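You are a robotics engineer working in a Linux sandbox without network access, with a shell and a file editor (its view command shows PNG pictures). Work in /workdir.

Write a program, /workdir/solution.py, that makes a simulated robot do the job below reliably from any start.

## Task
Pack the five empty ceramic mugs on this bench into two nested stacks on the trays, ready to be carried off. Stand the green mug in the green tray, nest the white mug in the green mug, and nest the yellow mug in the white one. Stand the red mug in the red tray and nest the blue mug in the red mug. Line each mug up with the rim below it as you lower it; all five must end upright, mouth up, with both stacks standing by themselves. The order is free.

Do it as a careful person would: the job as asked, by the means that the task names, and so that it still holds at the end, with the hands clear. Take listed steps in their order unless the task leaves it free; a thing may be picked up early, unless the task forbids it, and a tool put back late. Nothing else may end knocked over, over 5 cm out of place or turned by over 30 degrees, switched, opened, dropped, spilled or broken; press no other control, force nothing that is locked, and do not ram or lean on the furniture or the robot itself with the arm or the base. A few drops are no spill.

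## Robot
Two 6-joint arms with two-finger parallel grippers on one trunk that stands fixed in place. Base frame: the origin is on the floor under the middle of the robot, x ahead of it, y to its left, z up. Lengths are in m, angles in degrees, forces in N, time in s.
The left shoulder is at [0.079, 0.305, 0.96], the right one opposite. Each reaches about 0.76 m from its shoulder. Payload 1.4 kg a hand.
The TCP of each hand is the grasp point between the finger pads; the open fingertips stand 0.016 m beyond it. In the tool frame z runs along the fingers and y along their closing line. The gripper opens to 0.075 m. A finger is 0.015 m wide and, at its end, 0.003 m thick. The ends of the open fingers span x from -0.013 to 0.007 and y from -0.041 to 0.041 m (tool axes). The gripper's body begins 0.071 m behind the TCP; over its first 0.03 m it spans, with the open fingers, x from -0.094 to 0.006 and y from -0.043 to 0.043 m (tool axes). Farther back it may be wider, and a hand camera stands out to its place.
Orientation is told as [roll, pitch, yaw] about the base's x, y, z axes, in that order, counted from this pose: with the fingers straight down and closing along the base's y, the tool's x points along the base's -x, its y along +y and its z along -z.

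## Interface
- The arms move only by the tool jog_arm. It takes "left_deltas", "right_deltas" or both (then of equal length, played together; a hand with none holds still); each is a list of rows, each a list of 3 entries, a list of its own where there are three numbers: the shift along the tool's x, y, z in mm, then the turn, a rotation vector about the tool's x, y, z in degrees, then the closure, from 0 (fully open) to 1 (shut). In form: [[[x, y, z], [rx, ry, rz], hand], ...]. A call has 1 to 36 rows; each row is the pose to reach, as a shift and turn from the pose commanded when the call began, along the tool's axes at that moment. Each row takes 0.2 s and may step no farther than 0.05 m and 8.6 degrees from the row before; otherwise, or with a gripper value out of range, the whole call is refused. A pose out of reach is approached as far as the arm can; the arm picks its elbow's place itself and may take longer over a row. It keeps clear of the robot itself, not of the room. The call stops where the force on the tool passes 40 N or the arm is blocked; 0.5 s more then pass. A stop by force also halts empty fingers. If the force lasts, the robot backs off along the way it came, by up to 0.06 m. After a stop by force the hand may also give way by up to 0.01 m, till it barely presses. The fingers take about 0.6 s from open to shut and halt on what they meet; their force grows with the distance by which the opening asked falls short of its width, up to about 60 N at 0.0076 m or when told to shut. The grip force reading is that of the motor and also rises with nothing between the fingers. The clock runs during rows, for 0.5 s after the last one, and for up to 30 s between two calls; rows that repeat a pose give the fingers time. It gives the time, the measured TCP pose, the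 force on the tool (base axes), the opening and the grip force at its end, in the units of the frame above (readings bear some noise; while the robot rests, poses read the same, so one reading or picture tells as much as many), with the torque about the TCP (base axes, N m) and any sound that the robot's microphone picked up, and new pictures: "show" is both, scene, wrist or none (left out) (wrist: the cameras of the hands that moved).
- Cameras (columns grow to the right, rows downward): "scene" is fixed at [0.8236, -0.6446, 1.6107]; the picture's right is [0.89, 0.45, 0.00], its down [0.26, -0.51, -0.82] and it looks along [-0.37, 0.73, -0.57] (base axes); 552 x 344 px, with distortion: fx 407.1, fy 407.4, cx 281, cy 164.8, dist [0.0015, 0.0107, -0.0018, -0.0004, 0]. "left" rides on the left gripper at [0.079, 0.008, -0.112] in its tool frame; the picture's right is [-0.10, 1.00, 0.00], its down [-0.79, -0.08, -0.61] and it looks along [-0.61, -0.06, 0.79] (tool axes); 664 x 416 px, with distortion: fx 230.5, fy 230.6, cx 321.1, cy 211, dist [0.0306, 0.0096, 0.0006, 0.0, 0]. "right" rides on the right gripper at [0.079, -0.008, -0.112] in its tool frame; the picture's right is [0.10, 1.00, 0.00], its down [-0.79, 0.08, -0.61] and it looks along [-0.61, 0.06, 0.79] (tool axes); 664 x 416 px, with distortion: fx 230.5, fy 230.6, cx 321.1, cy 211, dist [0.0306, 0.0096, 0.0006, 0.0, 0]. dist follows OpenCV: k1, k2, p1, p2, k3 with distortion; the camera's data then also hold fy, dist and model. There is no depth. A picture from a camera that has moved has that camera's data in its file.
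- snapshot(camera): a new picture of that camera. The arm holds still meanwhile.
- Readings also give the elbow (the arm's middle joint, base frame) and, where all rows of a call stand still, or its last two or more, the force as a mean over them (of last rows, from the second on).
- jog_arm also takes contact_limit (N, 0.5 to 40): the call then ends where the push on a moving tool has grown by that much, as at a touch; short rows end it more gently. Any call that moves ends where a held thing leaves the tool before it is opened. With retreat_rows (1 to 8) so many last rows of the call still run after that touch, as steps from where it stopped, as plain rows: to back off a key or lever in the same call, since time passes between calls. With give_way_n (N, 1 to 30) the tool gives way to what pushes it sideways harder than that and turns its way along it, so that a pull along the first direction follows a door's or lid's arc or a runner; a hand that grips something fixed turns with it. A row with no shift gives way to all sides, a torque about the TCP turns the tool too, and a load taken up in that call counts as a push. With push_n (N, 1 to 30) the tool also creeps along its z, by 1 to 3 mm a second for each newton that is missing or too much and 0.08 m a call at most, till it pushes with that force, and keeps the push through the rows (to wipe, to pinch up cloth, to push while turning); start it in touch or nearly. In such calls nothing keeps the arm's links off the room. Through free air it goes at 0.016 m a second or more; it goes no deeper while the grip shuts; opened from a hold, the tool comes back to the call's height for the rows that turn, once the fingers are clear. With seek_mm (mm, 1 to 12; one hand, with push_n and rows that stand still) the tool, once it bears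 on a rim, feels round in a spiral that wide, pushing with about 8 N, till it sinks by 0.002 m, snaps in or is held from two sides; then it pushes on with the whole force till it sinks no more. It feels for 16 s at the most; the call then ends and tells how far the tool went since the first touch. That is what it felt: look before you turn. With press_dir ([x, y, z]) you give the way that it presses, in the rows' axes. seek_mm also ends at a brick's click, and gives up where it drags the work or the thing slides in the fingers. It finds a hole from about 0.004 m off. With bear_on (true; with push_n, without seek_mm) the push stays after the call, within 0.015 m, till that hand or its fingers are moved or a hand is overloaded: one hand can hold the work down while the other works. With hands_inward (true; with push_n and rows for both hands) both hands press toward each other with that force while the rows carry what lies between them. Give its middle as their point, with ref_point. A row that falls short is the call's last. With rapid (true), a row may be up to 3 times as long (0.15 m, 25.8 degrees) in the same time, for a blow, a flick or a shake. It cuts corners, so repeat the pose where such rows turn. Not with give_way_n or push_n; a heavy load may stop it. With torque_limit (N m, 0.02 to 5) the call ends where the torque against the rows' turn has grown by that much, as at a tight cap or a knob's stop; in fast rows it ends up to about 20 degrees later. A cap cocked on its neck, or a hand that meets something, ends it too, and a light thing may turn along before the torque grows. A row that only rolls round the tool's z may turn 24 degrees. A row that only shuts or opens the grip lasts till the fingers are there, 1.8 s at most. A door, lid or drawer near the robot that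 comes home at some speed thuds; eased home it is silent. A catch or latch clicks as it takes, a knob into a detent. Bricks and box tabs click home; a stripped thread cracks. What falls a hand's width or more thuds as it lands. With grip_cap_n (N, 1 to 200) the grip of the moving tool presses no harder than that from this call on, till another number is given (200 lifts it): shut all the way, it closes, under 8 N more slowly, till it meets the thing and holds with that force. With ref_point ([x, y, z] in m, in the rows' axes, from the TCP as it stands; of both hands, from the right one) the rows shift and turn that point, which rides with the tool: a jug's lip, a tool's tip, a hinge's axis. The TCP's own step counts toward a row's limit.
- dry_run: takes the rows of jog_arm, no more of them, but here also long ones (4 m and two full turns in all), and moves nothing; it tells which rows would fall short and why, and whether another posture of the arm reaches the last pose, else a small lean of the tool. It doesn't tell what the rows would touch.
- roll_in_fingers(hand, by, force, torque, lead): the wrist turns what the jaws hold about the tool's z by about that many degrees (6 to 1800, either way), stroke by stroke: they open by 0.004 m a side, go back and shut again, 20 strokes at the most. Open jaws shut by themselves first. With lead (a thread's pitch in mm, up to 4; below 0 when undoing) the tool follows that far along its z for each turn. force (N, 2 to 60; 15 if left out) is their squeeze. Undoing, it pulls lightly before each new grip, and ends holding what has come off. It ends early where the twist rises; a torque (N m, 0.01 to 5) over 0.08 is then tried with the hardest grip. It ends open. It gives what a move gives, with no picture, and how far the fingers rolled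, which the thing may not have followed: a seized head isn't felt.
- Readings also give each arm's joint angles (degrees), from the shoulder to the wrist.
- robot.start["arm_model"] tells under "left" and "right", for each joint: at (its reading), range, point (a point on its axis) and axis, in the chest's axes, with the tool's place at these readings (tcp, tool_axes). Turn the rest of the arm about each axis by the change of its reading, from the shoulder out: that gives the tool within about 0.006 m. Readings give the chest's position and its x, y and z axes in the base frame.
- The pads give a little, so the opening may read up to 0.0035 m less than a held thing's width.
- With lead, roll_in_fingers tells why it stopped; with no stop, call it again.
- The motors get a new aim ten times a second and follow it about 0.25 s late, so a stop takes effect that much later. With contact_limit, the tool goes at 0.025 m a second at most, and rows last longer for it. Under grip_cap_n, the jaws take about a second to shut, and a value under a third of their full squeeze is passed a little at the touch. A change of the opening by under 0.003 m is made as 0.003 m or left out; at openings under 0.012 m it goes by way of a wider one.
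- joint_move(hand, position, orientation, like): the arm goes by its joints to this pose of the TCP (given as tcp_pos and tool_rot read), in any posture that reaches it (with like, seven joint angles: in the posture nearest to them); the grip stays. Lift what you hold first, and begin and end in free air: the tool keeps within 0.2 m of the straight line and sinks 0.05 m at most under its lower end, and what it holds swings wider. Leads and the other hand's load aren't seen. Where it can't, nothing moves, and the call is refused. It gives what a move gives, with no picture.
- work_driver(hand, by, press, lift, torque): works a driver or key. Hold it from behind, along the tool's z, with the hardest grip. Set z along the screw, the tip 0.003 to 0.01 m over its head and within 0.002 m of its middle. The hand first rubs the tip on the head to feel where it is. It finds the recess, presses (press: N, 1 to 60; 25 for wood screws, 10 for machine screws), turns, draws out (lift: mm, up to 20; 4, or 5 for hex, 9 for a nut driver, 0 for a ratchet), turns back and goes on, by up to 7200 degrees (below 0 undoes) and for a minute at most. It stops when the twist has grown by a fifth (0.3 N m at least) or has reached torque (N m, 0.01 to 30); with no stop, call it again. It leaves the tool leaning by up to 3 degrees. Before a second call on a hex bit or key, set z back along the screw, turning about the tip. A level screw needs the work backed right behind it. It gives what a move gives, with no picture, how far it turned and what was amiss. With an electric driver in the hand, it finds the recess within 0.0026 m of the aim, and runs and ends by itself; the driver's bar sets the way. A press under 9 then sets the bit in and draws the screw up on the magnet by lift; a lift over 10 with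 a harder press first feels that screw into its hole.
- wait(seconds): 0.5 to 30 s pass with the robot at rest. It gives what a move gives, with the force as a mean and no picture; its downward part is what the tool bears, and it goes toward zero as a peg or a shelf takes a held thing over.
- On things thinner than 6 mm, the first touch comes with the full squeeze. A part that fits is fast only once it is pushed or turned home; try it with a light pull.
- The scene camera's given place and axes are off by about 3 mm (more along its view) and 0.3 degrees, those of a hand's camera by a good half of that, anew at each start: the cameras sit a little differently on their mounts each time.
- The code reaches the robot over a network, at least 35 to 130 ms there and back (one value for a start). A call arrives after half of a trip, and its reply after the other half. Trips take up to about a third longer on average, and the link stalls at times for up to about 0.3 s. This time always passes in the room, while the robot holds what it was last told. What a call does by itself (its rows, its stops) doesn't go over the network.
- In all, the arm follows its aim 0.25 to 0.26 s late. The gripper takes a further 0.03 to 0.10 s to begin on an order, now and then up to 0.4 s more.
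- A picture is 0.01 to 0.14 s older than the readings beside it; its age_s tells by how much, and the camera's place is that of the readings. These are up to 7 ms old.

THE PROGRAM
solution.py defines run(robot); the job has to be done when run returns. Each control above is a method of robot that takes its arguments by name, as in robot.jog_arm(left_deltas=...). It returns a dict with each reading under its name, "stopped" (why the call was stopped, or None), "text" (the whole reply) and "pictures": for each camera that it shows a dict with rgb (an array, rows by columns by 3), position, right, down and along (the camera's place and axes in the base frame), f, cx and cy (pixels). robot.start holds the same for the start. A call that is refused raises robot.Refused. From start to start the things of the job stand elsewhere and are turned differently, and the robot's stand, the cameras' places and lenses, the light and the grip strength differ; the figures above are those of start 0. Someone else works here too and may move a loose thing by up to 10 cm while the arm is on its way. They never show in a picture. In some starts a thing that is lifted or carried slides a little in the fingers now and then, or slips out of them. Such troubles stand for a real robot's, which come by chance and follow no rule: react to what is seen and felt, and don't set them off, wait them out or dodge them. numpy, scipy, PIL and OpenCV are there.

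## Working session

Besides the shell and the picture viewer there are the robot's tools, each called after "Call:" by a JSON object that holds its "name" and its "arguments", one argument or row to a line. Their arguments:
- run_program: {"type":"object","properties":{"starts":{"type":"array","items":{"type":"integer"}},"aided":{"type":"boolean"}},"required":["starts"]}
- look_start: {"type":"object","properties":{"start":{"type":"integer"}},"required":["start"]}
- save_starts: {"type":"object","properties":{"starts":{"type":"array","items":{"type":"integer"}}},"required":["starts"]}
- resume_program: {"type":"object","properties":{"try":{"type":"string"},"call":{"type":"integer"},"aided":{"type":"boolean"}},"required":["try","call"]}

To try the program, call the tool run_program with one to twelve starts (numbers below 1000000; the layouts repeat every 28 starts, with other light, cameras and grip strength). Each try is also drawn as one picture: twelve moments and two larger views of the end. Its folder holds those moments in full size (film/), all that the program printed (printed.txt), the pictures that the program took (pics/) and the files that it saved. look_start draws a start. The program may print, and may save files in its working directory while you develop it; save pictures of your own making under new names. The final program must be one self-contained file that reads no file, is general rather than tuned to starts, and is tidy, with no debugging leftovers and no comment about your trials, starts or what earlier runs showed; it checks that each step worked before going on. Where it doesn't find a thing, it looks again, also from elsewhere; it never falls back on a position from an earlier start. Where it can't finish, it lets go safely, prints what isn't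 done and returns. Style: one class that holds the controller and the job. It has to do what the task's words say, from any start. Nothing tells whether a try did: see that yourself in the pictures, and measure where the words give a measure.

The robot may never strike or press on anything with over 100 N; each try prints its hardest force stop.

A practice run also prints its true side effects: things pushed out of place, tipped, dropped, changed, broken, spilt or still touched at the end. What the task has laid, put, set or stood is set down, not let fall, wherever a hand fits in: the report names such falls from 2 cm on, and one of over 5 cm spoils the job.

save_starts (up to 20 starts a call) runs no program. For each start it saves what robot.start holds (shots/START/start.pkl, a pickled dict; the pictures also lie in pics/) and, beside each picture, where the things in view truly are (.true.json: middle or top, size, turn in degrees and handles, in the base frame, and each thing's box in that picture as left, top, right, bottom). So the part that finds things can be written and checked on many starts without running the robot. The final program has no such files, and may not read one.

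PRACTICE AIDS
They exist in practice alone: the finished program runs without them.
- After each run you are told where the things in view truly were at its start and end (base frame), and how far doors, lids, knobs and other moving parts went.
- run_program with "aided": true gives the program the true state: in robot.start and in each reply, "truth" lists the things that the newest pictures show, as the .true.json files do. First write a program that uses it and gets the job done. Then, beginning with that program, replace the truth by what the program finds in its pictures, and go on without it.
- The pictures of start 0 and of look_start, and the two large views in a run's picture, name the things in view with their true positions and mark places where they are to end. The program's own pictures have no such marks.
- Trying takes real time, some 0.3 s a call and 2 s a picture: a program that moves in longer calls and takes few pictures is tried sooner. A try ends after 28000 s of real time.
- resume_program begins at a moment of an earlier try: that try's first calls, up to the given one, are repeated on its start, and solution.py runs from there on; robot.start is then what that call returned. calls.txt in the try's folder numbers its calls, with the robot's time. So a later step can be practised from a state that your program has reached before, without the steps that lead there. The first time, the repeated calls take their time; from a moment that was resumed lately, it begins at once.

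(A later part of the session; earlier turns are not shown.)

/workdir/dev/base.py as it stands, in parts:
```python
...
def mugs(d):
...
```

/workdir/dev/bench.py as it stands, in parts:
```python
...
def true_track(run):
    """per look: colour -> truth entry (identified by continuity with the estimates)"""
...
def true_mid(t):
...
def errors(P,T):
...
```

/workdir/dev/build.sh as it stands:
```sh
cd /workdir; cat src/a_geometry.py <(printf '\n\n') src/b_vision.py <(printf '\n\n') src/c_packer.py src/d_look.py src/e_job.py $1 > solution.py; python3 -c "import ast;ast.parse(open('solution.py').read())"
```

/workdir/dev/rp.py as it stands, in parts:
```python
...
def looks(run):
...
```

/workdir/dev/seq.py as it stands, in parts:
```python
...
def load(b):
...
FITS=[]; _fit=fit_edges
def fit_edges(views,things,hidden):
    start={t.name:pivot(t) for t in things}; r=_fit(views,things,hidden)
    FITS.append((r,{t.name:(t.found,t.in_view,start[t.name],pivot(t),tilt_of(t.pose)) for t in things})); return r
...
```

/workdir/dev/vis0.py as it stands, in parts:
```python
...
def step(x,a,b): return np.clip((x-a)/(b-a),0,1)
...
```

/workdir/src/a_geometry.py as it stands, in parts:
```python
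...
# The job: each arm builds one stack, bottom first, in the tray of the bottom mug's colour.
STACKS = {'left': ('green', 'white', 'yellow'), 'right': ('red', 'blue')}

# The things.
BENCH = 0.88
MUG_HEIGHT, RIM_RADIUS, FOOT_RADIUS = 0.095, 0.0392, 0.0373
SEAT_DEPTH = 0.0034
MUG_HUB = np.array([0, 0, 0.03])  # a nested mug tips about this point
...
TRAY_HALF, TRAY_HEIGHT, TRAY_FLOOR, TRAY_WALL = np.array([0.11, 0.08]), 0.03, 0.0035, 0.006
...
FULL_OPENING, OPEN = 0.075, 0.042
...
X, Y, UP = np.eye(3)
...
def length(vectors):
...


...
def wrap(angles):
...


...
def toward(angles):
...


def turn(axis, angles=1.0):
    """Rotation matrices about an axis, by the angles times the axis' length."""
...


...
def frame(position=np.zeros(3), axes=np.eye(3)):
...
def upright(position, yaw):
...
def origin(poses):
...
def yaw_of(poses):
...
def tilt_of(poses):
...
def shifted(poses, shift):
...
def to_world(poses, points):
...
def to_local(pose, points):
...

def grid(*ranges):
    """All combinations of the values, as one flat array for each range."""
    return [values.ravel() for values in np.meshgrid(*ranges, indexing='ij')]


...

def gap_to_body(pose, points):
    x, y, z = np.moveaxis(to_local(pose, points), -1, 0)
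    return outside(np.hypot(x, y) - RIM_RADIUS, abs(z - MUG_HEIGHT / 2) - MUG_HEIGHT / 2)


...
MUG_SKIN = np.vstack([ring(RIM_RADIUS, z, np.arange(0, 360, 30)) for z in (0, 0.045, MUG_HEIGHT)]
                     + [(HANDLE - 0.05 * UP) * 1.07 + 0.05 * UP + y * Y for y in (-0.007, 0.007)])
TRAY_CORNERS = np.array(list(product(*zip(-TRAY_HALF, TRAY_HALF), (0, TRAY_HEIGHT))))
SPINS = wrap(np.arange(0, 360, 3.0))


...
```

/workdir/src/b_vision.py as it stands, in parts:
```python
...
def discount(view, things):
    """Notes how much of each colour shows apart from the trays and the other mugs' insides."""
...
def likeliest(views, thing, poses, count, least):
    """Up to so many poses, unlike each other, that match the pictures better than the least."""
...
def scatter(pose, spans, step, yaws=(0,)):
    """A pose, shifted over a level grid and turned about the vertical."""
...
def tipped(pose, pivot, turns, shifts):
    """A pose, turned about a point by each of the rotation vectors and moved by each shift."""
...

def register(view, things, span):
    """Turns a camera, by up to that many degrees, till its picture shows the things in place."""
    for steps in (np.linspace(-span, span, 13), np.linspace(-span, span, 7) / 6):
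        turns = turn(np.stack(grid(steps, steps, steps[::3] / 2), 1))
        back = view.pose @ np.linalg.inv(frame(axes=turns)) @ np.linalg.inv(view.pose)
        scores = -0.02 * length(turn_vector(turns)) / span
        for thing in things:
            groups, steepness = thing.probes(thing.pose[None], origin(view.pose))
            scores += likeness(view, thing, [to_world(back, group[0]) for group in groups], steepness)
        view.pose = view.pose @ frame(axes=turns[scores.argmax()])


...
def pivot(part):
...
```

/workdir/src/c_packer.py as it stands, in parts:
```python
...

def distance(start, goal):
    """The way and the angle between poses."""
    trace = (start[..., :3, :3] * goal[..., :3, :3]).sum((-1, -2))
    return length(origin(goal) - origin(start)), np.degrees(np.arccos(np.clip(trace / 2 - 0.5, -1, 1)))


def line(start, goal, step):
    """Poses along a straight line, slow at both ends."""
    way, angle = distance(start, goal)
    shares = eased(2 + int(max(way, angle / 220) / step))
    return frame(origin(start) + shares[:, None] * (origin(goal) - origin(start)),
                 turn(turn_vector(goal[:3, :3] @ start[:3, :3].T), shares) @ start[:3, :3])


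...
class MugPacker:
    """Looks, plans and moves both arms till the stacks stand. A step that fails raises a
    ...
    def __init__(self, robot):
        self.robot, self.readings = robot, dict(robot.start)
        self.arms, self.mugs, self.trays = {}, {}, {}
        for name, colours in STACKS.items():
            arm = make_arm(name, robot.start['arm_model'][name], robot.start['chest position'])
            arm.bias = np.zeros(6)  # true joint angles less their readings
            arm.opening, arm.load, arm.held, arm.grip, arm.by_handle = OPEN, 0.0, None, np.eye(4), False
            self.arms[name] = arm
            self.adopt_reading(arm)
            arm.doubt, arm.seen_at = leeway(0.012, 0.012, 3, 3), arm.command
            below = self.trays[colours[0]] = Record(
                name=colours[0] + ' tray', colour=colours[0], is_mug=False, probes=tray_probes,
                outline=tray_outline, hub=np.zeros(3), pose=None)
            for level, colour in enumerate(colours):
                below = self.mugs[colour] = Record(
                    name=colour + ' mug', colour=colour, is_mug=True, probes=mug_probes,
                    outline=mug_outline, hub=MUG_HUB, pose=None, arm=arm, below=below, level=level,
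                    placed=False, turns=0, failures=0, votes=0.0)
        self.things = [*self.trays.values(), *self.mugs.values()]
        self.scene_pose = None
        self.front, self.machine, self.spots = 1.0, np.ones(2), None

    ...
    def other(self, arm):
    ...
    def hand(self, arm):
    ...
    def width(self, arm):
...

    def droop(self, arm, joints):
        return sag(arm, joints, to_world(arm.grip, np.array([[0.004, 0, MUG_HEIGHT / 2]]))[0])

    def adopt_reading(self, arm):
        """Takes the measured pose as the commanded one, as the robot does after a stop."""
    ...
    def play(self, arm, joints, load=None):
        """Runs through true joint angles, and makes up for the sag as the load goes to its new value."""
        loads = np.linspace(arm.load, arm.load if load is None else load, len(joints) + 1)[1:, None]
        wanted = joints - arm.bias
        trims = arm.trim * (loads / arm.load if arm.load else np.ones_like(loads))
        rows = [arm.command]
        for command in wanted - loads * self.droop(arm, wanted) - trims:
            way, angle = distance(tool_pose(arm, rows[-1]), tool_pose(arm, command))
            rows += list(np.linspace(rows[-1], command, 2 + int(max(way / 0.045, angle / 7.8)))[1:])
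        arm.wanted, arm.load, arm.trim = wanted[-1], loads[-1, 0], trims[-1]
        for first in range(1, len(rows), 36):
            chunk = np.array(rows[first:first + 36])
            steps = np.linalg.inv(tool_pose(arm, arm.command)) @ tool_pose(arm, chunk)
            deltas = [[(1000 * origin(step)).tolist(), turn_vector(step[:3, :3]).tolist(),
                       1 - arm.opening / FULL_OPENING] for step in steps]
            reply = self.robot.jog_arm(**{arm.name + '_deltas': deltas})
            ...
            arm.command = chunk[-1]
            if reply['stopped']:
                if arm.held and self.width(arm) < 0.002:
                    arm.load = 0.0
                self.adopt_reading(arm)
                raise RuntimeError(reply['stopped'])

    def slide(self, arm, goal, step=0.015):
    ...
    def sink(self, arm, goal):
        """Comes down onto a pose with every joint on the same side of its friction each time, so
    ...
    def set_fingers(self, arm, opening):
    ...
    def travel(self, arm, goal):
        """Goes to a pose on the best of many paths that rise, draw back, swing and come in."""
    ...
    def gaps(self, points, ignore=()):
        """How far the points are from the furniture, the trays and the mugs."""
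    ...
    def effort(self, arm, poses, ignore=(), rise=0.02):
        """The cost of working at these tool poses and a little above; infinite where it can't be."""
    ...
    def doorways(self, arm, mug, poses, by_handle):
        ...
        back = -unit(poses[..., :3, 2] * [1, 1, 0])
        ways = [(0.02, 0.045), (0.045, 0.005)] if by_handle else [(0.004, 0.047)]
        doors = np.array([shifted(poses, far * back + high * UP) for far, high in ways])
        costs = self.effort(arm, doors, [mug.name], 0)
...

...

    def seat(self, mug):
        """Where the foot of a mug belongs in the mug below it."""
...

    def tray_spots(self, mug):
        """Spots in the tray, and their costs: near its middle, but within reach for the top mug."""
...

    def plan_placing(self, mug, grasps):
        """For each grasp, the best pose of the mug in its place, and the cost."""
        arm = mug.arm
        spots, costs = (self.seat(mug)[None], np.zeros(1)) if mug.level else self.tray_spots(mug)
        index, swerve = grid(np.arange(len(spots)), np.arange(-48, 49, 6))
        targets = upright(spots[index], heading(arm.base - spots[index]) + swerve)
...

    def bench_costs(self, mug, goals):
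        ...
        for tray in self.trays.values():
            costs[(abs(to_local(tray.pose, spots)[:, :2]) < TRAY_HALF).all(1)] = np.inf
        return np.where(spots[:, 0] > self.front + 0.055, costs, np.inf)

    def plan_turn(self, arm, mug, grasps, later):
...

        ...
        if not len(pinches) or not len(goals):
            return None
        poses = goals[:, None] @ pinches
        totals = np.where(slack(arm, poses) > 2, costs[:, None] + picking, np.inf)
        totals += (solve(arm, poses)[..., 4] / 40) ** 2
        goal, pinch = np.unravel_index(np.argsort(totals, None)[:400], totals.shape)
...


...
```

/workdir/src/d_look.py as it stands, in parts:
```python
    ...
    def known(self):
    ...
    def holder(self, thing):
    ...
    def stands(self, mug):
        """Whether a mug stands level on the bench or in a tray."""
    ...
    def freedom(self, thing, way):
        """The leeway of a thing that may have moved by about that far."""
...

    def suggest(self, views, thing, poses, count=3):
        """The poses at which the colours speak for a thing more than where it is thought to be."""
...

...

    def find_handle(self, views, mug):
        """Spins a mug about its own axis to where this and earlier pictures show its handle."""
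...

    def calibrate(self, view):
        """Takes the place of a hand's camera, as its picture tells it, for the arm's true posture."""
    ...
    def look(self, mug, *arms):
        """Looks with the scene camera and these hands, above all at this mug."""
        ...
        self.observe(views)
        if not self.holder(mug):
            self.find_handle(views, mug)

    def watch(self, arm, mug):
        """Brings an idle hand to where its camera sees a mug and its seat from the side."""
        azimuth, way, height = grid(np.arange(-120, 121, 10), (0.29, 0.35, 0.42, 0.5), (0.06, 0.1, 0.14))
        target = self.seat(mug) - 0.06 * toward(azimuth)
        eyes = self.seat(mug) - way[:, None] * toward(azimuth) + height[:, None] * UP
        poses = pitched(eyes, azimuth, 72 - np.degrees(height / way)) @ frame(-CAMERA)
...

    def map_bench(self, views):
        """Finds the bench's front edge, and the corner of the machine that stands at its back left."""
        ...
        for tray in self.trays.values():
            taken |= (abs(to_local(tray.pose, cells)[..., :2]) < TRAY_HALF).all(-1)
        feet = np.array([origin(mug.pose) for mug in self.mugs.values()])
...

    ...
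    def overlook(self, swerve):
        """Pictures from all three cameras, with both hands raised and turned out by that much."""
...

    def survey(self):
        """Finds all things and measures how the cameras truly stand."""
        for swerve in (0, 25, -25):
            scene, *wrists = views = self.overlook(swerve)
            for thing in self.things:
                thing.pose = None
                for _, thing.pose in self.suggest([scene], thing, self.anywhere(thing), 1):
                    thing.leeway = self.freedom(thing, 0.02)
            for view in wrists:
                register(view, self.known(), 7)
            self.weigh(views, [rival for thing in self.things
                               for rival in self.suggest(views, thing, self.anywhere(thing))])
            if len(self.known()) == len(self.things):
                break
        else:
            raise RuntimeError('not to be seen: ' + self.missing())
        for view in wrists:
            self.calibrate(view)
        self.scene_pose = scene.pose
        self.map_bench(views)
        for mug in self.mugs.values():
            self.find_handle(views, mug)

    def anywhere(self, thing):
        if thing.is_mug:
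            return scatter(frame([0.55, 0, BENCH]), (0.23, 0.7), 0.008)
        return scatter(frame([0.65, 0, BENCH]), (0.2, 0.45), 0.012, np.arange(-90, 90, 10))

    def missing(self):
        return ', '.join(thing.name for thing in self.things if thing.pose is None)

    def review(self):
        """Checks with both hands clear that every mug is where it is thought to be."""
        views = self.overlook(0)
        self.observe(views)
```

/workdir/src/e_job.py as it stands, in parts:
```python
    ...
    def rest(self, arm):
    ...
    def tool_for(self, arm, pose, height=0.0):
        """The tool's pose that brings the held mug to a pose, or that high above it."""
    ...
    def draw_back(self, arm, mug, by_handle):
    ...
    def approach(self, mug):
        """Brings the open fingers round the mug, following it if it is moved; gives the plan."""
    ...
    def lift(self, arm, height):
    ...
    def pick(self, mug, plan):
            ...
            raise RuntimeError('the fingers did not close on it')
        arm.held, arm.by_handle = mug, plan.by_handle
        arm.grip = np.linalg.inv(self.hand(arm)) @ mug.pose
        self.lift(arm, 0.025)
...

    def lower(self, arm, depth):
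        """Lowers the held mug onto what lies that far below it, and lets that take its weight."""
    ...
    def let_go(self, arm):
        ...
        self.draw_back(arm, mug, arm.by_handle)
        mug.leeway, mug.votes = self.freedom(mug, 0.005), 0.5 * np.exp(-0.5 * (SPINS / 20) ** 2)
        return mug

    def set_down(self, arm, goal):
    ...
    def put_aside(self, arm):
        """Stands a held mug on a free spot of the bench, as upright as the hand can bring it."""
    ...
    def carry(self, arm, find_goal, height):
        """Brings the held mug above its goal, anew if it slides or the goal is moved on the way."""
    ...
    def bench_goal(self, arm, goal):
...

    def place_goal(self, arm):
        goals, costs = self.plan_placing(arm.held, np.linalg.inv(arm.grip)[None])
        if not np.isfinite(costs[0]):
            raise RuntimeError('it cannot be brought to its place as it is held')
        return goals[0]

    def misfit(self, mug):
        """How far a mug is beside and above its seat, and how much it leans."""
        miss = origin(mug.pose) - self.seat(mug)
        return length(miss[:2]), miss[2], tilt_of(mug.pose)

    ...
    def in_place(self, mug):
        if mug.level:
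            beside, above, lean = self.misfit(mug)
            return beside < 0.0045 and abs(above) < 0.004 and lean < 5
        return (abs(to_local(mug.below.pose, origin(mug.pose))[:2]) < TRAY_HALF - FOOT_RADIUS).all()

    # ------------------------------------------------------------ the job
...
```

```bash
cd /workdir && cat > dev/stats2.py <<'E'
import sys; sys.path.insert(0,'/workdir/dev')
from seq import *
for f in sorted(glob.glob('dev/seq/*.pkl')):
    run=f.split('/')[-1][:-4]; D=pickle.load(open(f,'rb')); TT=true_track(run)
    for k,(b,a,F) in enumerate(D):
        if k==0: continue
        names=F[0]; base=F[1]; best=base[0]; n=0; ch=set(); A=load(a)
        for nm,(r,d) in zip(names,F[2:]):
            rr=r-6*len(ch|{nm})
            if rr>best:
                E=errors(A,TT[k]).get(nm.split()[0]) if 'mug' in nm else None
                print(run,k,nm,'held' if A.holder([t for t in A.things if t.name==nm][0]) else '',f'gain {rr-best+6*(nm not in ch):.0f} base {base[1][nm][0]:.0f}/{base[1][nm][1]} new {d[nm][0]:.0f}/{d[nm][1]} moved {1000*length(d[nm][3]-base[1][nm][3]):.0f} tilt {base[1][nm][4]:.0f}>{d[nm][4]:.0f}', f'true tilt {E[3]} err {length(E[0]):.0f}' if E else '')
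                best=rr; ch.add(nm)
E
OMP_NUM_THREADS=1 python3 dev/stats2.py
```

```text
018_start2 31 white mug held gain 8 base 51/76 new 54/72 moved 1 tilt 1>1 true tilt 1 err 4
018_start2 40 blue mug  gain 9 base 67/91 new 69/91 moved 0 tilt 2>2 true tilt 0 err 6
018_start2 48 green mug  gain 8 base 17/70 new 27/73 moved 42 tilt 0>0 true tilt 0 err 47
018_start2 49 green mug  gain 10 base 21/76 new 26/88 moved 41 tilt 0>0 true tilt 0 err 6
018_start2 51 blue mug  gain 8 base 77/116 new 81/114 moved 1 tilt 2>2 true tilt 0 err 6
018_start2 56 white mug  gain 7 base 59/99 new 71/112 moved 4 tilt 1>4 true tilt 1 err 8
018_start2 65 white mug  gain 10 base 78/139 new 83/140 moved 1 tilt 2>2 true tilt 1 err 6
019_start10 4 green tray  gain 6 base 15/27 new 18/25 moved 24 tilt 0>0 
019_start10 9 green tray  gain 6 base 13/30 new 20/29 moved 25 tilt 0>0 
019_start10 32 green mug  gain 7 base 51/126 new 53/127 moved 2 tilt 0>0 true tilt 0 err 10
019_start10 41 white mug  gain 18 base 59/159 new 84/164 moved 2 tilt 4>8 true tilt 9 err 9
019_start10 41 yellow mug held gain 106 base 17/186 new 106/156 moved 30 tilt 3>21 true tilt 22 err 11
019_start10 47 white mug  gain 12 base 83/165 new 91/166 moved 3 tilt 7>9 true tilt 10 err 7
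019_start10 53 white mug  gain 13 base 89/167 new 96/166 moved 1 tilt 8>10 true tilt 10 err 8
019_start10 59 yellow mug held gain 9 base 109/175 new 118/175 moved 0 tilt 1>2 true tilt 0 err 7
019_start10 63 white mug  gain 13 base 75/131 new 78/126 moved 1 tilt 7>9 true tilt 9 err 7
019_start10 68 white mug  gain 6 base 100/173 new 105/172 moved 1 tilt 9>10 true tilt 10 err 8
019_start10 77 white mug  gain 57 base 26/148 new 90/127 moved 2 tilt 6>18 true tilt 18 err 11
019_start10 77 white mug  gain 12 base 26/148 new 27/112 moved 7 tilt 6>50 true tilt 18 err 11
019_start10 77 white mug  gain 11 base 26/148 new 59/115 moved 5 tilt 6>30 true tilt 18 err 11
019_start10 77 yellow mug  gain 35 base 37/168 new 127/195 moved 21 tilt 3>13 true tilt 14 err 8
019_start10 77 yellow mug  gain 4 base 37/168 new 126/195 moved 20 tilt 3>13 true tilt 14 err 8
019_start12 1 red mug  gain 115 base 16/153 new 111/146 moved 75 tilt 0>0 true tilt 0 err 5
019_start12 14 blue mug held gain 16 base 57/135 new 72/136 moved 7 tilt 1>4 true tilt 7 err 4
019_start12 20 blue mug  gain 70 base 98/167 new 135/160 moved 9 tilt 0>0 true tilt 0 err 2
019_start12 36 blue mug held gain 10 base 89/133 new 97/134 moved 3 tilt 2>6 true tilt 6 err 5
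019_start12 38 blue mug held gain 73 base 64/201 new 125/196 moved 11 tilt 3>11 true tilt 11 err 4
019_start13 1 red mug  gain 105 base 3/138 new 111/139 moved 72 tilt 0>0 true tilt 0 err 1
019_start13 39 blue mug  gain 9 base 85/114 new 88/116 moved 1 tilt 2>4 true tilt 1 err 3
019_start14 1 red mug  gain 118 base 15/115 new 99/125 moved 88 tilt 0>0 true tilt 0 err 7
019_start14 21 yellow mug  gain 7 base 31/41 new 33/41 moved 4 tilt 0>0 true tilt 0 err 9
019_start14 37 white mug held gain 23 base 92/170 new 120/165 moved 4 tilt 2>7 true tilt 8 err 8
019_start14 49 red mug  gain 9 base 41/107 new 54/119 moved 1 tilt 0>0 true tilt 0 err 10
019_start14 52 yellow mug held gain 94 base 5/117 new 93/112 moved 48 tilt 3>20 true tilt 22 err 17
019_start14 66 yellow mug  gain 85 base 44/173 new 125/175 moved 9 tilt 2>46 true tilt 46 err 11
019_start14 70 green tray  gain 7 base 29/55 new 34/58 moved 6 tilt 0>0 
019_start14 70 yellow mug  gain 58 base 64/165 new 121/157 moved 8 tilt 47>53 true tilt 52 err 10
019_start14 74 white mug  gain 6 base 27/91 new 30/80 moved 7 tilt 4>56 true tilt 7 err 18
019_start14 75 white mug  gain 17 base 38/132 new 51/151 moved 7 tilt 55>45 true tilt 1 err 21
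019_start14 75 yellow mug  gain 56 base 52/157 new 109/162 moved 11 tilt 55>60 true tilt 61 err 10
019_start14 77 white mug  gain 12 base 19/68 new 33/69 moved 6 tilt 40>38 true tilt 1 err 21
019_start14 77 white mug  gain 1 base 19/68 new 32/70 moved 6 tilt 40>50 true tilt 1 err 21
019_start3 11 blue mug  gain 65 base 2/124 new 53/65 moved 72 tilt 0>0 true tilt 0 err 2
019_start3 15 red tray  gain 7 base 17/34 new 25/32 moved 15 tilt 0>0 
019_start3 28 green mug held gain 8 base 53/101 new 61/104 moved 3 tilt 1>2 true tilt 0 err 3
019_start3 56 white mug  gain 14 base 56/118 new 68/122 moved 2 tilt 4>5 true tilt 2 err 4
019_start3 59 white mug  gain 10 base 47/111 new 78/127 moved 6 tilt 5>3 true tilt 2 err 6
019_start3 62 yellow mug held gain 6 base 142/197 new 146/196 moved 0 tilt 2>3 true tilt 1 err 6
019_start3 64 green mug  gain 12 base 32/90 new 50/116 moved 1 tilt 0>0 true tilt 0 err 3
```

```bash
cd /workdir && cat > dev/stats3.py <<'E'
import sys; sys.path.insert(0,'/workdir/dev')
from seq import *
for f in sorted(glob.glob('dev/seq/*.pkl')):
    run=f.split('/')[-1][:-4]; D=pickle.load(open(f,'rb')); TT=true_track(run); out={}
    for k,(b,a,F) in enumerate(D):
        A=load(a); L=looks(run)[k]
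        for c,m in A.mugs.items():
            if not m.level or m.pose is None or c not in TT[k] or m.below.colour not in TT[k]: continue
            if not(L['name']=='review' or (len(L['args'])==3 and L['args'][0]==c)): continue
            t,u=TT[k][c],TT[k][m.below.colour]; d=1000*(true_mid(t)-true_mid(u))-[0,0,91.6]
            if length(d)>12 or d[2]>3: continue
            e=1000*(to_world(m.pose,np.array([[0,0,.0475]]))[0]-to_world(m.below.pose,np.array([[0,0,.0475]]))[0])-[0,0,91.6]
            be,ab,le=A.misfit(m)
            out.setdefault(c,[]).append(f"{k}{'*' if A.holder(m) else 'R' if L['name']=='review' else ''} {1000*be:.1f},{1000*ab:+.1f},{le:.0f}° [{length((e-d)[:2]):.0f} {d[2]:+.0f} {t.get('tilt',0)}°]")
    for c,v in out.items(): print(run[4:],c,' | '.join(v[-5:]))
E
OMP_NUM_THREADS=1 python3 dev/stats3.py
```

```text
start2 blue 17* 0.6,-2.6,0° [0 +0 0°] | 18 0.7,-2.7,1° [0 +0 0°]
start2 white 45* 0.6,-0.9,1° [1 -1 1°] | 46 1.3,-0.7,1° [1 +0 1°]
start2 yellow 67* 2.7,+1.3,3° [1 -3 3°] | 68 4.1,+1.3,4° [2 -3 3°] | 69R 4.2,+1.9,4° [2 -3 3°]
start10 blue 17* 0.4,-2.8,1° [1 +0 1°] | 18 0.7,-1.1,1° [0 +0 1°]
start10 white 35* 0.4,-0.4,2° [2 +0 1°] | 36 0.2,-1.1,2° [2 +0 1°]
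start10 yellow 46* 1.4,+2.9,1° [0 +2 1°] | 52* 1.8,+2.0,2° [1 +3 2°] | 57* 2.9,+1.4,2° [1 +2 2°] | 62* 2.6,+1.4,1° [1 +2 1°] | 71* 3.3,+1.6,2° [0 +1 1°]
start12 blue 39* 3.5,+2.7,2° [1 +2 1°] | 44* 0.7,+0.5,0° [0 -1 1°] | 45 0.3,+0.3,0° [1 +0 1°]
start13 blue 23* 1.1,-2.4,1° [1 +0 1°] | 24 1.0,-0.7,1° [1 +0 1°]
start13 white 41* 8.4,+1.4,2° [1 +0 3°] | 45* 0.3,-1.4,0° [1 -1 1°] | 46 0.5,-1.1,1° [1 +0 1°]
start13 yellow 59* 2.1,+0.6,1° [1 -1 1°] | 65* 1.1,+1.3,1° [1 -1 1°]
start14 blue 24* 0.8,-2.0,1° [1 +0 1°] | 25 0.6,-1.9,1° [1 +0 1°] | 70R 0.6,-1.3,1° [1 +0 1°] | 75R 0.6,-1.0,0° [1 +0 1°]
start14 white 37* 7.2,-0.0,7° [1 -1 8°] | 40* 0.2,-1.6,0° [1 -1 1°] | 41 0.5,-1.5,0° [0 +0 1°] | 70R 1.2,-1.8,1° [2 -3 5°] | 75R 17.5,+1.8,44° [16 +0 1°]
start3 blue 24* 1.0,-0.4,0° [1 +0 1°] | 25 0.1,-0.8,0° [1 +0 1°] | 67R 1.6,-0.8,1° [2 +0 1°]
start3 white 49* 1.8,-0.6,3° [0 +0 2°] | 50 1.6,-0.9,3° [1 +0 2°] | 67R 1.4,+1.2,4° [2 -1 2°]
start3 yellow 65* 1.1,+0.3,1° [0 +0 1°] | 66 1.4,+0.5,0° [2 +0 0°] | 67R 1.6,+0.6,1° [1 +0 0°]
start9 blue 11* 1.1,-1.3,0° [0 +0 0°] | 12* 1.1,-1.3,1° [1 +0 0°] | 13 1.2,-1.3,1° [1 +0 0°] | 44R 2.9,+0.7,0° [3 +0 0°]
start9 white 26* 0.3,-0.5,2° [0 -1 1°] | 27 0.2,-0.6,1° [1 +0 1°] | 44R 1.9,-0.4,2° [1 +0 0°]
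start9 yellow 38* 11.9,+4.4,1° [1 +2 3°] | 39* 2.3,+0.5,3° [1 -3 4°] | 42* 1.7,+0.6,2° [0 -1 1°] | 43 1.1,+0.2,1° [0 -1 1°] | 44R 2.2,+0.8,2° [0 -1 1°]
```

```bash
cd /workdir && pkill -f dev/seq.py; sleep 1; cp -r src old/src_pre020 && python3 - <<'E'
import re
p='src/d_look.py'; s=open(p).read()
a=s.index('    def suggest(self'); b=s.index('    def find_handle(self')
s=s[:a]+'''    def suggest(self, views, thing, families, count=3):
        """The poses at which the colours speak for a thing more than where it is thought to be."""
        for view in views:
            discount(view, [other for other in self.known() if other is not thing])
        for poses in families:
            for pose in likeliest(views, thing, poses, count, 0.15 if thing.is_mug else 0.4):
                if thing.pose is not None and surprise(thing, pose) < 0.3:
                    break
                yield pose

    def anywhere(self, thing):
        """Sets of poses at which to seek a thing; a fallen mug may lie, or lean in another."""
        if not thing.is_mug:
            return [scatter(frame([0.65, 0, BENCH]), (0.2, 0.45), 0.012, np.arange(-90, 90, 10))]
        families = [scatter(frame([0.55, 0, BENCH]), (0.23, 0.7), 0.008)]
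        if thing.fallen:
            lying = frame([0.6, 0, BENCH + FOOT_RADIUS], turn(Y, 89))
            seats = [seat_in(mug.pose) for mug in self.known() if mug.is_mug and mug is not thing]
            families += [scatter(lying, (0.3, 0.7), 0.012, np.arange(0, 360, 20))]
            families += [np.concatenate([leanings(frame(seat), 0.005) for seat in seats])] if seats else []
        return families

    def mishaps(self, thing):
        """Sets of poses that a thing may have got into: by a slide in the fingers, by being moved,
        or by tipping."""
        arm = self.holder(thing)
        if thing.pose is None:
            return self.anywhere(thing)
        if arm:
            hand, (ahead, down) = self.hand(arm), grid(*[np.arange(-0.024, 0.025, 0.006)] * 2)
            return [tipped(thing.pose, origin(hand), np.arange(-48, 49, 4)[:, None] * hand[:3, 1],
                           ahead[:, None] * hand[:3, 2] + down[:, None] * hand[:3, 0])]
        if not thing.is_mug:
            return [scatter(thing.pose, (0.121, 0.121), 0.012, np.arange(-20, 21, 10))]
        moves = scatter(thing.pose, (0.121, 0.121), 0.008)
        if thing.fallen:
            return [moves, leanings(thing.pose, 0.01)]
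        return [moves if self.stands(thing) else leanings(thing.pose, 0.005)]

    def weigh(self, views, alternatives, trust):
        """Fits all that is known to the pictures. For a thing that fits badly it tries other
        poses, and takes one if the gain outweighs the trust in the pose that was expected."""
        parts = views + self.things

        def state():
            return [dict(vars(part)) for part in parts]

        def restore(saved):
            for part, values in zip(parts, saved):
                vars(part).update(values)

        start = state()
        best, outcome = fit_edges(views, self.known(), self.hidden), state()
        expected = [(thing, thing.pose) for thing in self.known()]
        for thing in [thing for thing in self.things if not shows(thing, 0.64)]:
            restore(start)
            for pose in list(self.suggest(views, thing, alternatives(thing))):
                restore(start)
                thing.pose = pose
                thing.leeway = self.freedom(thing, 0.008)
                trial = state()
                rating = (fit_edges(views, self.known(), self.hidden)
                          - trust * sum(surprise(*pair) for pair in expected))
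                if rating > best + 4:
                    best, start, outcome = rating, trial, state()
        restore(outcome)

    def observe(self, views):
        """Brings all that is known up to date: the things, the arms' true postures and the grips."""
        before = {}
        for thing in self.known():
            arm = self.holder(thing)
            if arm:
                thing.pose = self.hand(arm) @ arm.grip
            way = min(length(origin(self.hand(arm)) - pivot(thing)) for arm in self.arms.values())
            drift = self.freedom(thing, 0.002 if way < 0.17 else 0.0004)
            thing.leeway = np.minimum(np.hypot(thing.leeway, drift), self.freedom(thing, 0.008))
            before[thing.name] = pivot(thing)
        self.weigh(views, self.mishaps, 35)
        for view in views[1:]:
            self.calibrate(view)
        for mug in [thing for thing in self.known() if thing.is_mug]:
            arm = self.holder(mug)
            if arm:
                arm.grip = np.linalg.inv(self.hand(arm)) @ mug.pose
            elif length(pivot(mug) - before.get(mug.name, 0)) > 0.015:
                mug.votes = 0.0
                self.find_handle(views, mug)

'''+s[b:]
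s=s.replace('''        if not self.holder(mug):
            self.find_handle(views, mug)

    def watch''','''        if not self.holder(mug):
            if not shows(mug, 0.15):
                raise RuntimeError('it is not where it was')
            self.find_handle(views, mug)

    def watch''')
a=s.index('    def survey(self')
s=s[:a]+'''    def survey(self):
        """Finds all things and measures how the cameras truly stand."""
        for swerve in SWERVES:
            scene, *wrists = views = self.overlook(swerve)
            for thing in self.things:
                thing.pose = None
                for thing.pose in self.suggest([scene], thing, self.anywhere(thing), 1):
                    thing.leeway = self.freedom(thing, 0.02)
            for view in wrists:
                register(view, self.known(), 7)
            self.weigh(views, self.anywhere, 0)
            if all(shows(thing, 0.15) for thing in self.things):
                break
        else:
            raise RuntimeError('not all mugs and trays are to be seen')
        for view in wrists:
            self.calibrate(view)
        self.scene_pose = scene.pose
        self.map_bench(views)
        for mug in self.mugs.values():
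            self.find_handle(views, mug)

    def review(self):
        """Checks with both hands clear where the mugs are, and seeks any that has gone."""
        for swerve in SWERVES:
            views = self.overlook(swerve)
            self.observe(views)
            for mug in self.mugs.values():
                if not shows(mug, 0.15 if mug.placed else 0.25):
                    mug.pose, mug.fallen = None, True
            if any(mug.fallen for mug in self.mugs.values()):
                self.observe(views)
            if len(self.known()) == len(self.things):
                break
        for mug in self.mugs.values():
            mug.placed = mug.placed and self.in_place(mug)
'''
open(p,'w').write(s)

p='src/b_vision.py'; s=open(p).read()
s=s.replace('''def register(view''','''def leanings(pose, step):
    """A mug's pose, tipped every way by up to 60 degrees and shifted every way by a step."""
    x, y = grid(*[np.arange(-60, 61, 6)] * 2)
    turns = np.stack([x, y, 0 * x], 1)[np.hypot(x, y) < 61]
    return pose @ tipped(np.eye(4), MUG_HUB, turns, np.stack(grid(*[(-step, 0, step)] * 3), 1))


def register(view''')
s=s.replace('''def fit_edges(views''','''def surprise(thing, pose):
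    """How unlike a thing's pose another one is, from 0 to 1."""
    way, angle = distance(thing.pose @ frame(thing.hub), pose @ frame(thing.hub))
    return min(way / 0.035 + angle / 60, 1)


def shows(thing, share):
    """Whether the last fit found that share of a thing's edges, as far as they were in view."""
    return thing.pose is not None and thing.found >= share * (thing.in_view - 4)


def fit_edges(views''')
open(p,'w').write(s)

p='src/a_geometry.py'; s=open(p).read()
s=s.replace('''def grid(*ranges)''','''def distance(start, goal):
    """The way and the angle between poses."""
    trace = (start[..., :3, :3] * goal[..., :3, :3]).sum((-1, -2))
    angle = np.degrees(np.arccos(np.clip(trace / 2 - 0.5, -1, 1)))
    return length(origin(goal) - origin(start)), angle


def grid(*ranges)''')
s=s.replace('''def gap_to_body(''','''def seat_in(pose):
    """Where the foot of a mug belongs in the mug that has this pose."""
    return to_world(pose, np.array([[0, 0, MUG_HEIGHT - SEAT_DEPTH]]))[0]


def gap_to_body(''',1)
s=s.replace('''SPINS = wrap(np.arange(0, 360, 3.0))''','''SPINS = wrap(np.arange(0, 360, 3.0))
SWERVES = (0, 25, -25)  # how far the hands turn outward for a first, second and third look round''')
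open(p,'w').write(s)

p='src/c_packer.py'; s=open(p).read()
a=s.index('def distance(start'); b=s.index('def line(start')
s=s[:a]+s[b:]
a=s.index('    def seat(self'); b=s.index('    def tray_spots(self')
s=s[:a]+s[b:]
s=s.replace('placed=False, turns=0','placed=False, fallen=False, turns=0')
s=s.replace('''        spots, costs = (self.seat(mug)[None], np.zeros(1)) if mug.level else self.tray_spots(mug)
''','''        if mug.level:
            spots, costs = seat_in(mug.below.pose)[None], np.zeros(1)
        else:
            spots, costs = self.tray_spots(mug)
''')
s=s.replace("return None\n\n\n    def plan(","return None\n\n    def plan(")
s=s.replace('''        ways = [(0.02, 0.045), (0.045, 0.005)] if by_handle else [(0.004, 0.047)]
        doors = np.array([shifted(poses, far * back + high * UP) for far, high in ways])''','''        ways = [(0.02, 0.045), (0.045, 0.005)] if by_handle else [(0.004, 0.047)]
        doors = np.array([shifted(poses, far * back + high * UP) for far, high in ways])''')
open(p,'w').write(s)

p='src/d_look.py'; s=open(p).read()
s=s.replace('''        target = self.seat(mug) - 0.06 * toward(azimuth)
        eyes = self.seat(mug) - way''','''        seat = seat_in(mug.below.pose)
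        target = seat - 0.06 * toward(azimuth)
        eyes = seat - way''')
open(p,'w').write(s)

p='src/e_job.py'; s=open(p).read()
s=s.replace("mug.leeway, mug.votes = self.freedom(mug, 0.005), 0.5 * np.exp(-0.5 * (SPINS / 20) ** 2)\n",
            "mug.leeway, mug.votes = self.freedom(mug, 0.005), 0.5 * np.exp(-0.5 * (SPINS / 20) ** 2)\n        mug.fallen = False\n")
s=s.replace("arm.held, arm.by_handle = mug, plan.by_handle\n","arm.held, arm.by_handle, mug.placed = mug, plan.by_handle, False\n")
a=s.index('    def misfit(self')
s=s[:a]+'''    def fits(self, mug, beside, above, lean):
        """Whether a mug is within so much of its seat and of standing upright."""
        miss = origin(mug.pose) - seat_in(mug.below.pose)
        return length(miss[:2]) < beside and abs(miss[2]) < above and tilt_of(mug.pose) < lean

    def in_place(self, mug):
        if mug.pose is None or mug.fallen:
            return False
        if mug.level:
            return mug.below.placed and self.fits(mug, 0.006, 0.006, 6)
        return (abs(to_local(mug.below.pose, origin(mug.pose))[:2]) < TRAY_HALF - FOOT_RADIUS).all()

    def line_up(self, arm, yaw):
        """Hovers the held mug just above the rim below it, till the pictures show it centred."""
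        mug = arm.held
        for gap in (0.01, 0.004, 0.004, 0.004, 0.004, 0.004):
            goal = upright(seat_in(mug.below.pose), yaw)
            if not self.in_place(mug.below):
                raise RuntimeError('the mug below has left its place')
            if not np.isfinite(self.effort(arm, self.tool_for(arm, goal)[None], [mug.name]))[0]:
                raise RuntimeError('it has slid too far in the fingers')
            if not self.fits(mug, 0.02, 1, 8):
                self.lift(arm, 0.03)
                self.travel(arm, self.tool_for(arm, goal, 0.03))
            self.sink(arm, self.tool_for(arm, goal, SEAT_DEPTH + gap))
            self.look(mug, arm, self.other(arm))
            if self.fits(mug, 0.0012, SEAT_DEPTH + 0.008, 2):
                return
        if not self.fits(mug, 0.003, SEAT_DEPTH + 0.012, 4):
            raise RuntimeError('it cannot be lined up')

    def nest(self, arm, yaw):
        mug, arms = arm.held, (arm, self.other(arm))
        self.watch(self.other(arm), mug)
        for _ in range(4):
            self.line_up(arm, yaw)
            self.lower(arm, (origin(mug.pose) - seat_in(mug.below.pose))[2])
            self.look(mug, *arms)
            if self.fits(mug, 0.003, 0.004, 4):
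                self.look(self.let_go(arm), *arms)
                return
            self.lift(arm, 0.025)
            self.look(mug, *arms)
        raise RuntimeError('it does not sink into the mug below')

    def settle(self, mug):
        """Notes a mug as placed if it is, and then takes its height from its seat."""
        if not self.in_place(mug):
            raise RuntimeError('it has not stayed in its place')
        mug.placed = True
        if mug.level:
            mug.pose = shifted(mug.pose, (seat_in(mug.below.pose) - origin(mug.pose)) * UP)

    # ------------------------------------------------------------ the job

    def advance(self, mug):
        """Carries a mug once: into its place, to where it offers its handle, or out of the way."""
        plan = self.approach(mug)
        arm = plan.arm
        self.pick(mug, plan)
        if not plan.by_handle:
            self.set_down(arm, self.carry(arm, lambda: self.bench_goal(arm, plan.goal), 0.025))
            mug.turns += 1
        elif not mug.level:
            self.set_down(arm, self.carry(arm, lambda: self.place_goal(arm), 0.045))
            self.settle(mug)
        elif mug.below.placed:
            self.nest(arm, yaw_of(self.carry(arm, lambda: self.place_goal(arm), 0.03)))
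            self.settle(mug)
        else:
            self.put_aside(arm)

    def empty_hands(self):
        for arm in self.arms.values():
            mug = arm.held
            if mug and self.width(arm) < 0.002:
                # It has slipped out; the hand keeps clear of where it is likely to be.
                mug.pose = upright(origin(mug.pose) * [1, 1, 0] + BENCH * UP, yaw_of(mug.pose))
                arm.load = 0.0
                self.draw_back(arm, mug, False)
                self.rest(arm)
                mug.pose, mug.fallen = None, True
            elif mug:
                self.lift(arm, 0.02)
                self.look(mug, arm)
                self.put_aside(arm)
            elif arm.opening != OPEN:
                self.set_fingers(arm, OPEN)

    def release(self, arm):
        """The last resort: lowers a held mug onto whatever is below it, and lets go."""
        depths = np.arange(0, 0.4, 0.002)
        skins = to_world(shifted(self.hand(arm) @ arm.grip, -depths[:, None] * UP), MUG_SKIN)
        self.lower(arm, depths[(self.gaps(skins, [arm.held.name]).min(-1) < 0).argmax()])
        self.let_go(arm)

    def next_mug(self):
        """The lowest mug of a stack that is not in its place, or one that has to come off it first.
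        Of the two stacks, the one that has failed less comes first."""
        due = []
        for name in ('right', 'left'):
            mugs = [self.mugs[colour] for colour in STACKS[name] if not self.mugs[colour].placed]
            if mugs and mugs[0].pose is not None:
                while len(mugs) > 1 and mugs[1].pose is not None and self.fits(mugs[1], 0.04, 0.04, 90):
                    mugs.pop(0)
                due.append(mugs[0])
        return min((mug for mug in due if mug.failures < 8), key=lambda mug: mug.failures, default=None)

    def pack(self):
        """Works till a look with both hands clear shows nothing more that can be done."""
        went_well = True
        for _ in range(48):
            mug = None
            try:
                if not went_well or not self.next_mug():
                    self.empty_hands()
                    self.review()
                mug = self.next_mug()
                if not mug:
                    return
                self.advance(mug)
                went_well = True
            except (RuntimeError, self.robot.Refused) as trouble:
                print(f'Setback with the {mug.name if mug else "hands"}: {trouble}')
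                went_well = False
                if mug:
                    mug.failures += 1

    def run(self):
        try:
            self.survey()
            self.pack()
            for arm in self.arms.values():
                if arm.held:
                    self.release(arm)
        except (RuntimeError, self.robot.Refused) as trouble:
            print('Stopped:', trouble)
        undone = [mug.name for mug in self.mugs.values() if not mug.placed]
        print('Not in place: ' + ', '.join(undone) if undone else 'Both stacks stand.')


def run(robot):
    MugPacker(robot).run()
'''
open(p,'w').write(s)
E
grep -n "self.seat(\|misfit\|missing()" src/*
```

```text
(no output)
```

```bash
cd /workdir && python3 - <<'E'
p='src/e_job.py'; s=open(p).read()
a=s.index('    def place_goal(self'); b=s.index('    def fits(self')
s=s[:a]+'''    def place_goal(self, arm):
        if arm.held.level and not self.in_place(arm.held.below):
            raise RuntimeError('the mug below has left its place')
        goals, costs = self.plan_placing(arm.held, np.linalg.inv(arm.grip)[None])
        if not np.isfinite(costs[0]):
            raise RuntimeError('it cannot be brought to its place as it is held')
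        return goals[0]

'''+s[b:]
a=s.index('    def in_place(self'); b=s.index('    def settle(self')
s=s[:a]+'''    def in_place(self, mug):
        if mug.pose is None:
            return False
        if mug.level:
            return mug.below.placed and self.fits(mug, 0.006, 0.006, 6)
        return self.stands(mug) and in_tray(mug.below.pose, origin(mug.pose), FOOT_RADIUS)

    def line_up(self, arm, yaw):
        """Hovers the held mug just above the rim below it; tells whether it came to be centred."""
        mug = arm.held
        for gap in (0.01, 0.004, 0.004, 0.004, 0.004, 0.004):
            goal = upright(seat_in(mug.below.pose), yaw)
            self.sink(arm, self.tool_for(arm, goal, SEAT_DEPTH + gap))
            self.look(mug, arm, self.other(arm))
            if not self.in_place(mug.below) or not self.fits(mug, 0.02, 0.03, 8):
                return False
            if self.fits(mug, 0.0012, SEAT_DEPTH + 0.008, 2):
                break
        return self.fits(mug, 0.003, SEAT_DEPTH + 0.012, 4)

    def nest(self, arm):
        """Lowers the held mug into the one below, and lets go once it is seen to sit in it."""
        mug, arms = arm.held, (arm, self.other(arm))
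        for attempt in range(4):
            goal = self.carry(arm, lambda: self.place_goal(arm), 0.03)
            if not attempt:
                self.watch(self.other(arm), mug)
            if self.line_up(arm, yaw_of(goal)):
                self.lower(arm, (origin(mug.pose) - seat_in(mug.below.pose))[2])
                self.look(mug, *arms)
                if self.fits(mug, 0.003, 0.004, 4):
                    self.look(self.let_go(arm), *arms)
                    return
            self.lift(arm, 0.025)
            self.look(mug, *arms)
        raise RuntimeError('it does not sink into the mug below')

'''+s[b:]
s=s.replace("self.nest(arm, yaw_of(self.carry(arm, lambda: self.place_goal(arm), 0.03)))","self.nest(arm)")
a=s.index('    def empty_hands(self'); b=s.index('    def next_mug(self')
s=s[:a]+'''    def empty_hand(self, arm):
        """Frees a hand after a setback. If no spot can be reached, the mug goes straight down."""
        mug = arm.held
        for _ in range(3):
            if self.grips(arm):
                try:
                    self.lift(arm, 0.02)
                    self.look(mug, arm)
                    self.put_aside(arm)
                except self.setbacks as setback:
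                    print(f'Setback in putting the {mug.name} aside: {setback}')
        if self.grips(arm):
            depths = np.arange(0, 0.4, 0.002)
            skins = to_world(shifted(self.hand(arm) @ arm.grip, -depths[:, None] * UP), MUG_SKIN)
            self.lower(arm, depths[(self.gaps(skins, [mug.name]).min(-1) < 0).argmax()])
            self.let_go(arm)
        elif arm.held:
            # It has slipped out. The hand keeps clear of where it is likely to have landed.
            mug.pose = upright(origin(mug.pose) * [1, 1, 0] + BENCH * UP, yaw_of(mug.pose))
            self.draw_back(arm, mug, False)
            self.rest(arm)
            mug.pose, mug.fallen = None, True
        elif arm.opening != OPEN:
            self.set_fingers(arm, OPEN)

'''+s[b:]
a=s.index('    def pack(self'); b=s.index('def run(robot)')
s=s[:a]+'''    def pack(self):
        """Works till a look with both hands clear shows nothing more that can be done."""
        went_well = True
        for step in range(MOST_STEPS + 1):
            mug = None
            try:
                if not went_well or not self.next_mug() or step == MOST_STEPS:
                    for arm in self.arms.values():
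                        self.empty_hand(arm)
                    self.review()
                mug = self.next_mug()
                if not mug or step == MOST_STEPS:
                    return
                self.advance(mug)
                went_well = True
            except self.setbacks as setback:
                print(f'Setback with the {mug.name if mug else "hands"}: {setback}')
                went_well = False
                if mug:
                    mug.failures += 1

    def run(self):
        try:
            self.survey()
        except self.setbacks as setback:
            print('Nothing is done:', setback)
            return
        self.pack()
        undone = [mug.name for mug in self.mugs.values() if not mug.placed]
        print('Not in place: ' + ', '.join(undone) if undone else 'Both stacks stand.')


'''+s[b:]
s=s.replace("if mug.failures < 8)","if mug.failures < MOST_FAILURES)")
open(p,'w').write(s)

p='src/a_geometry.py'; s=open(p).read()
s=s.replace('''STACKS = {'left': ('green', 'white', 'yellow'), 'right': ('red', 'blue')}
''','''STACKS = {'left': ('green', 'white', 'yellow'), 'right': ('red', 'blue')}
MOST_STEPS, MOST_FAILURES = 48, 8  # carries in all, and setbacks with any one mug
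''')
s=s.replace('''def gap_to_body(''','''def in_tray(pose, points, margin=0.0):
    return (abs(to_local(pose, points)[..., :2]) < TRAY_HALF - margin).all(-1)


def gap_to_body(''',1)
open(p,'w').write(s)

p='src/c_packer.py'; s=open(p).read()
s=s.replace("costs[(abs(to_local(tray.pose, spots)[:, :2]) < TRAY_HALF).all(1)] = np.inf","costs[in_tray(tray.pose, spots)] = np.inf")
s=s.replace('''        self.arms, self.mugs, self.trays = {}, {}, {}
''','''        self.setbacks = (RuntimeError, robot.Refused)
        self.arms, self.mugs, self.trays = {}, {}, {}
''')
s=s.replace('''    def droop(self''','''    def grips(self, arm):
        return arm.held is not None and self.width(arm) > 0.002

    def droop(self''')
s=s.replace('''            if reply['stopped']:
                if arm.held and self.width(arm) < 0.002:
                    arm.load = 0.0
                self.adopt_reading(arm)
                raise RuntimeError(reply['stopped'])
''','''            slipped = arm.held and not self.grips(arm)
            if slipped:
                arm.load = 0.0
            if reply['stopped']:
                self.adopt_reading(arm)
            if slipped or reply['stopped']:
                raise RuntimeError('it has slipped out of the fingers' if slipped else reply['stopped'])
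''')
open(p,'w').write(s)

p='src/d_look.py'; s=open(p).read()
s=s.replace("taken |= (abs(to_local(tray.pose, cells)[..., :2]) < TRAY_HALF).all(-1)","taken |= in_tray(tray.pose, cells)")
s=s.replace("if thing.pose is not None and surprise(thing, pose) < 0.3:","if thing.pose is not None and surprise(thing, pose) < 0.2:")
s=s.replace('''            for mug in self.mugs.values():
                if not shows(mug, 0.15 if mug.placed else 0.25):
''','''            bearing = [mug.below.name for mug in self.mugs.values() if mug.placed and shows(mug, 0.25)]
            for mug in self.mugs.values():
                needless = mug.level == 0 and mug.name in bearing
                if not needless and not shows(mug, 0.15 if mug.placed else 0.25):
''').replace('''                needless = mug.level == 0 and mug.name in bearing
                if not needless and not shows(''','''                if mug.name not in bearing and not shows(''')
open(p,'w').write(s)
E
grep -n "def draw_back" -A5 src/e_job.py
```

```text
12:    def draw_back(self, arm, mug, by_handle):
13-        self.set_fingers(arm, OPEN)
14-        arm.held = None
15-        self.slide(arm, self.doorways(arm, mug, self.aim(arm)[None], by_handle)[0][0], 0.01)
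16-
17-    def approach(self, mug):
```

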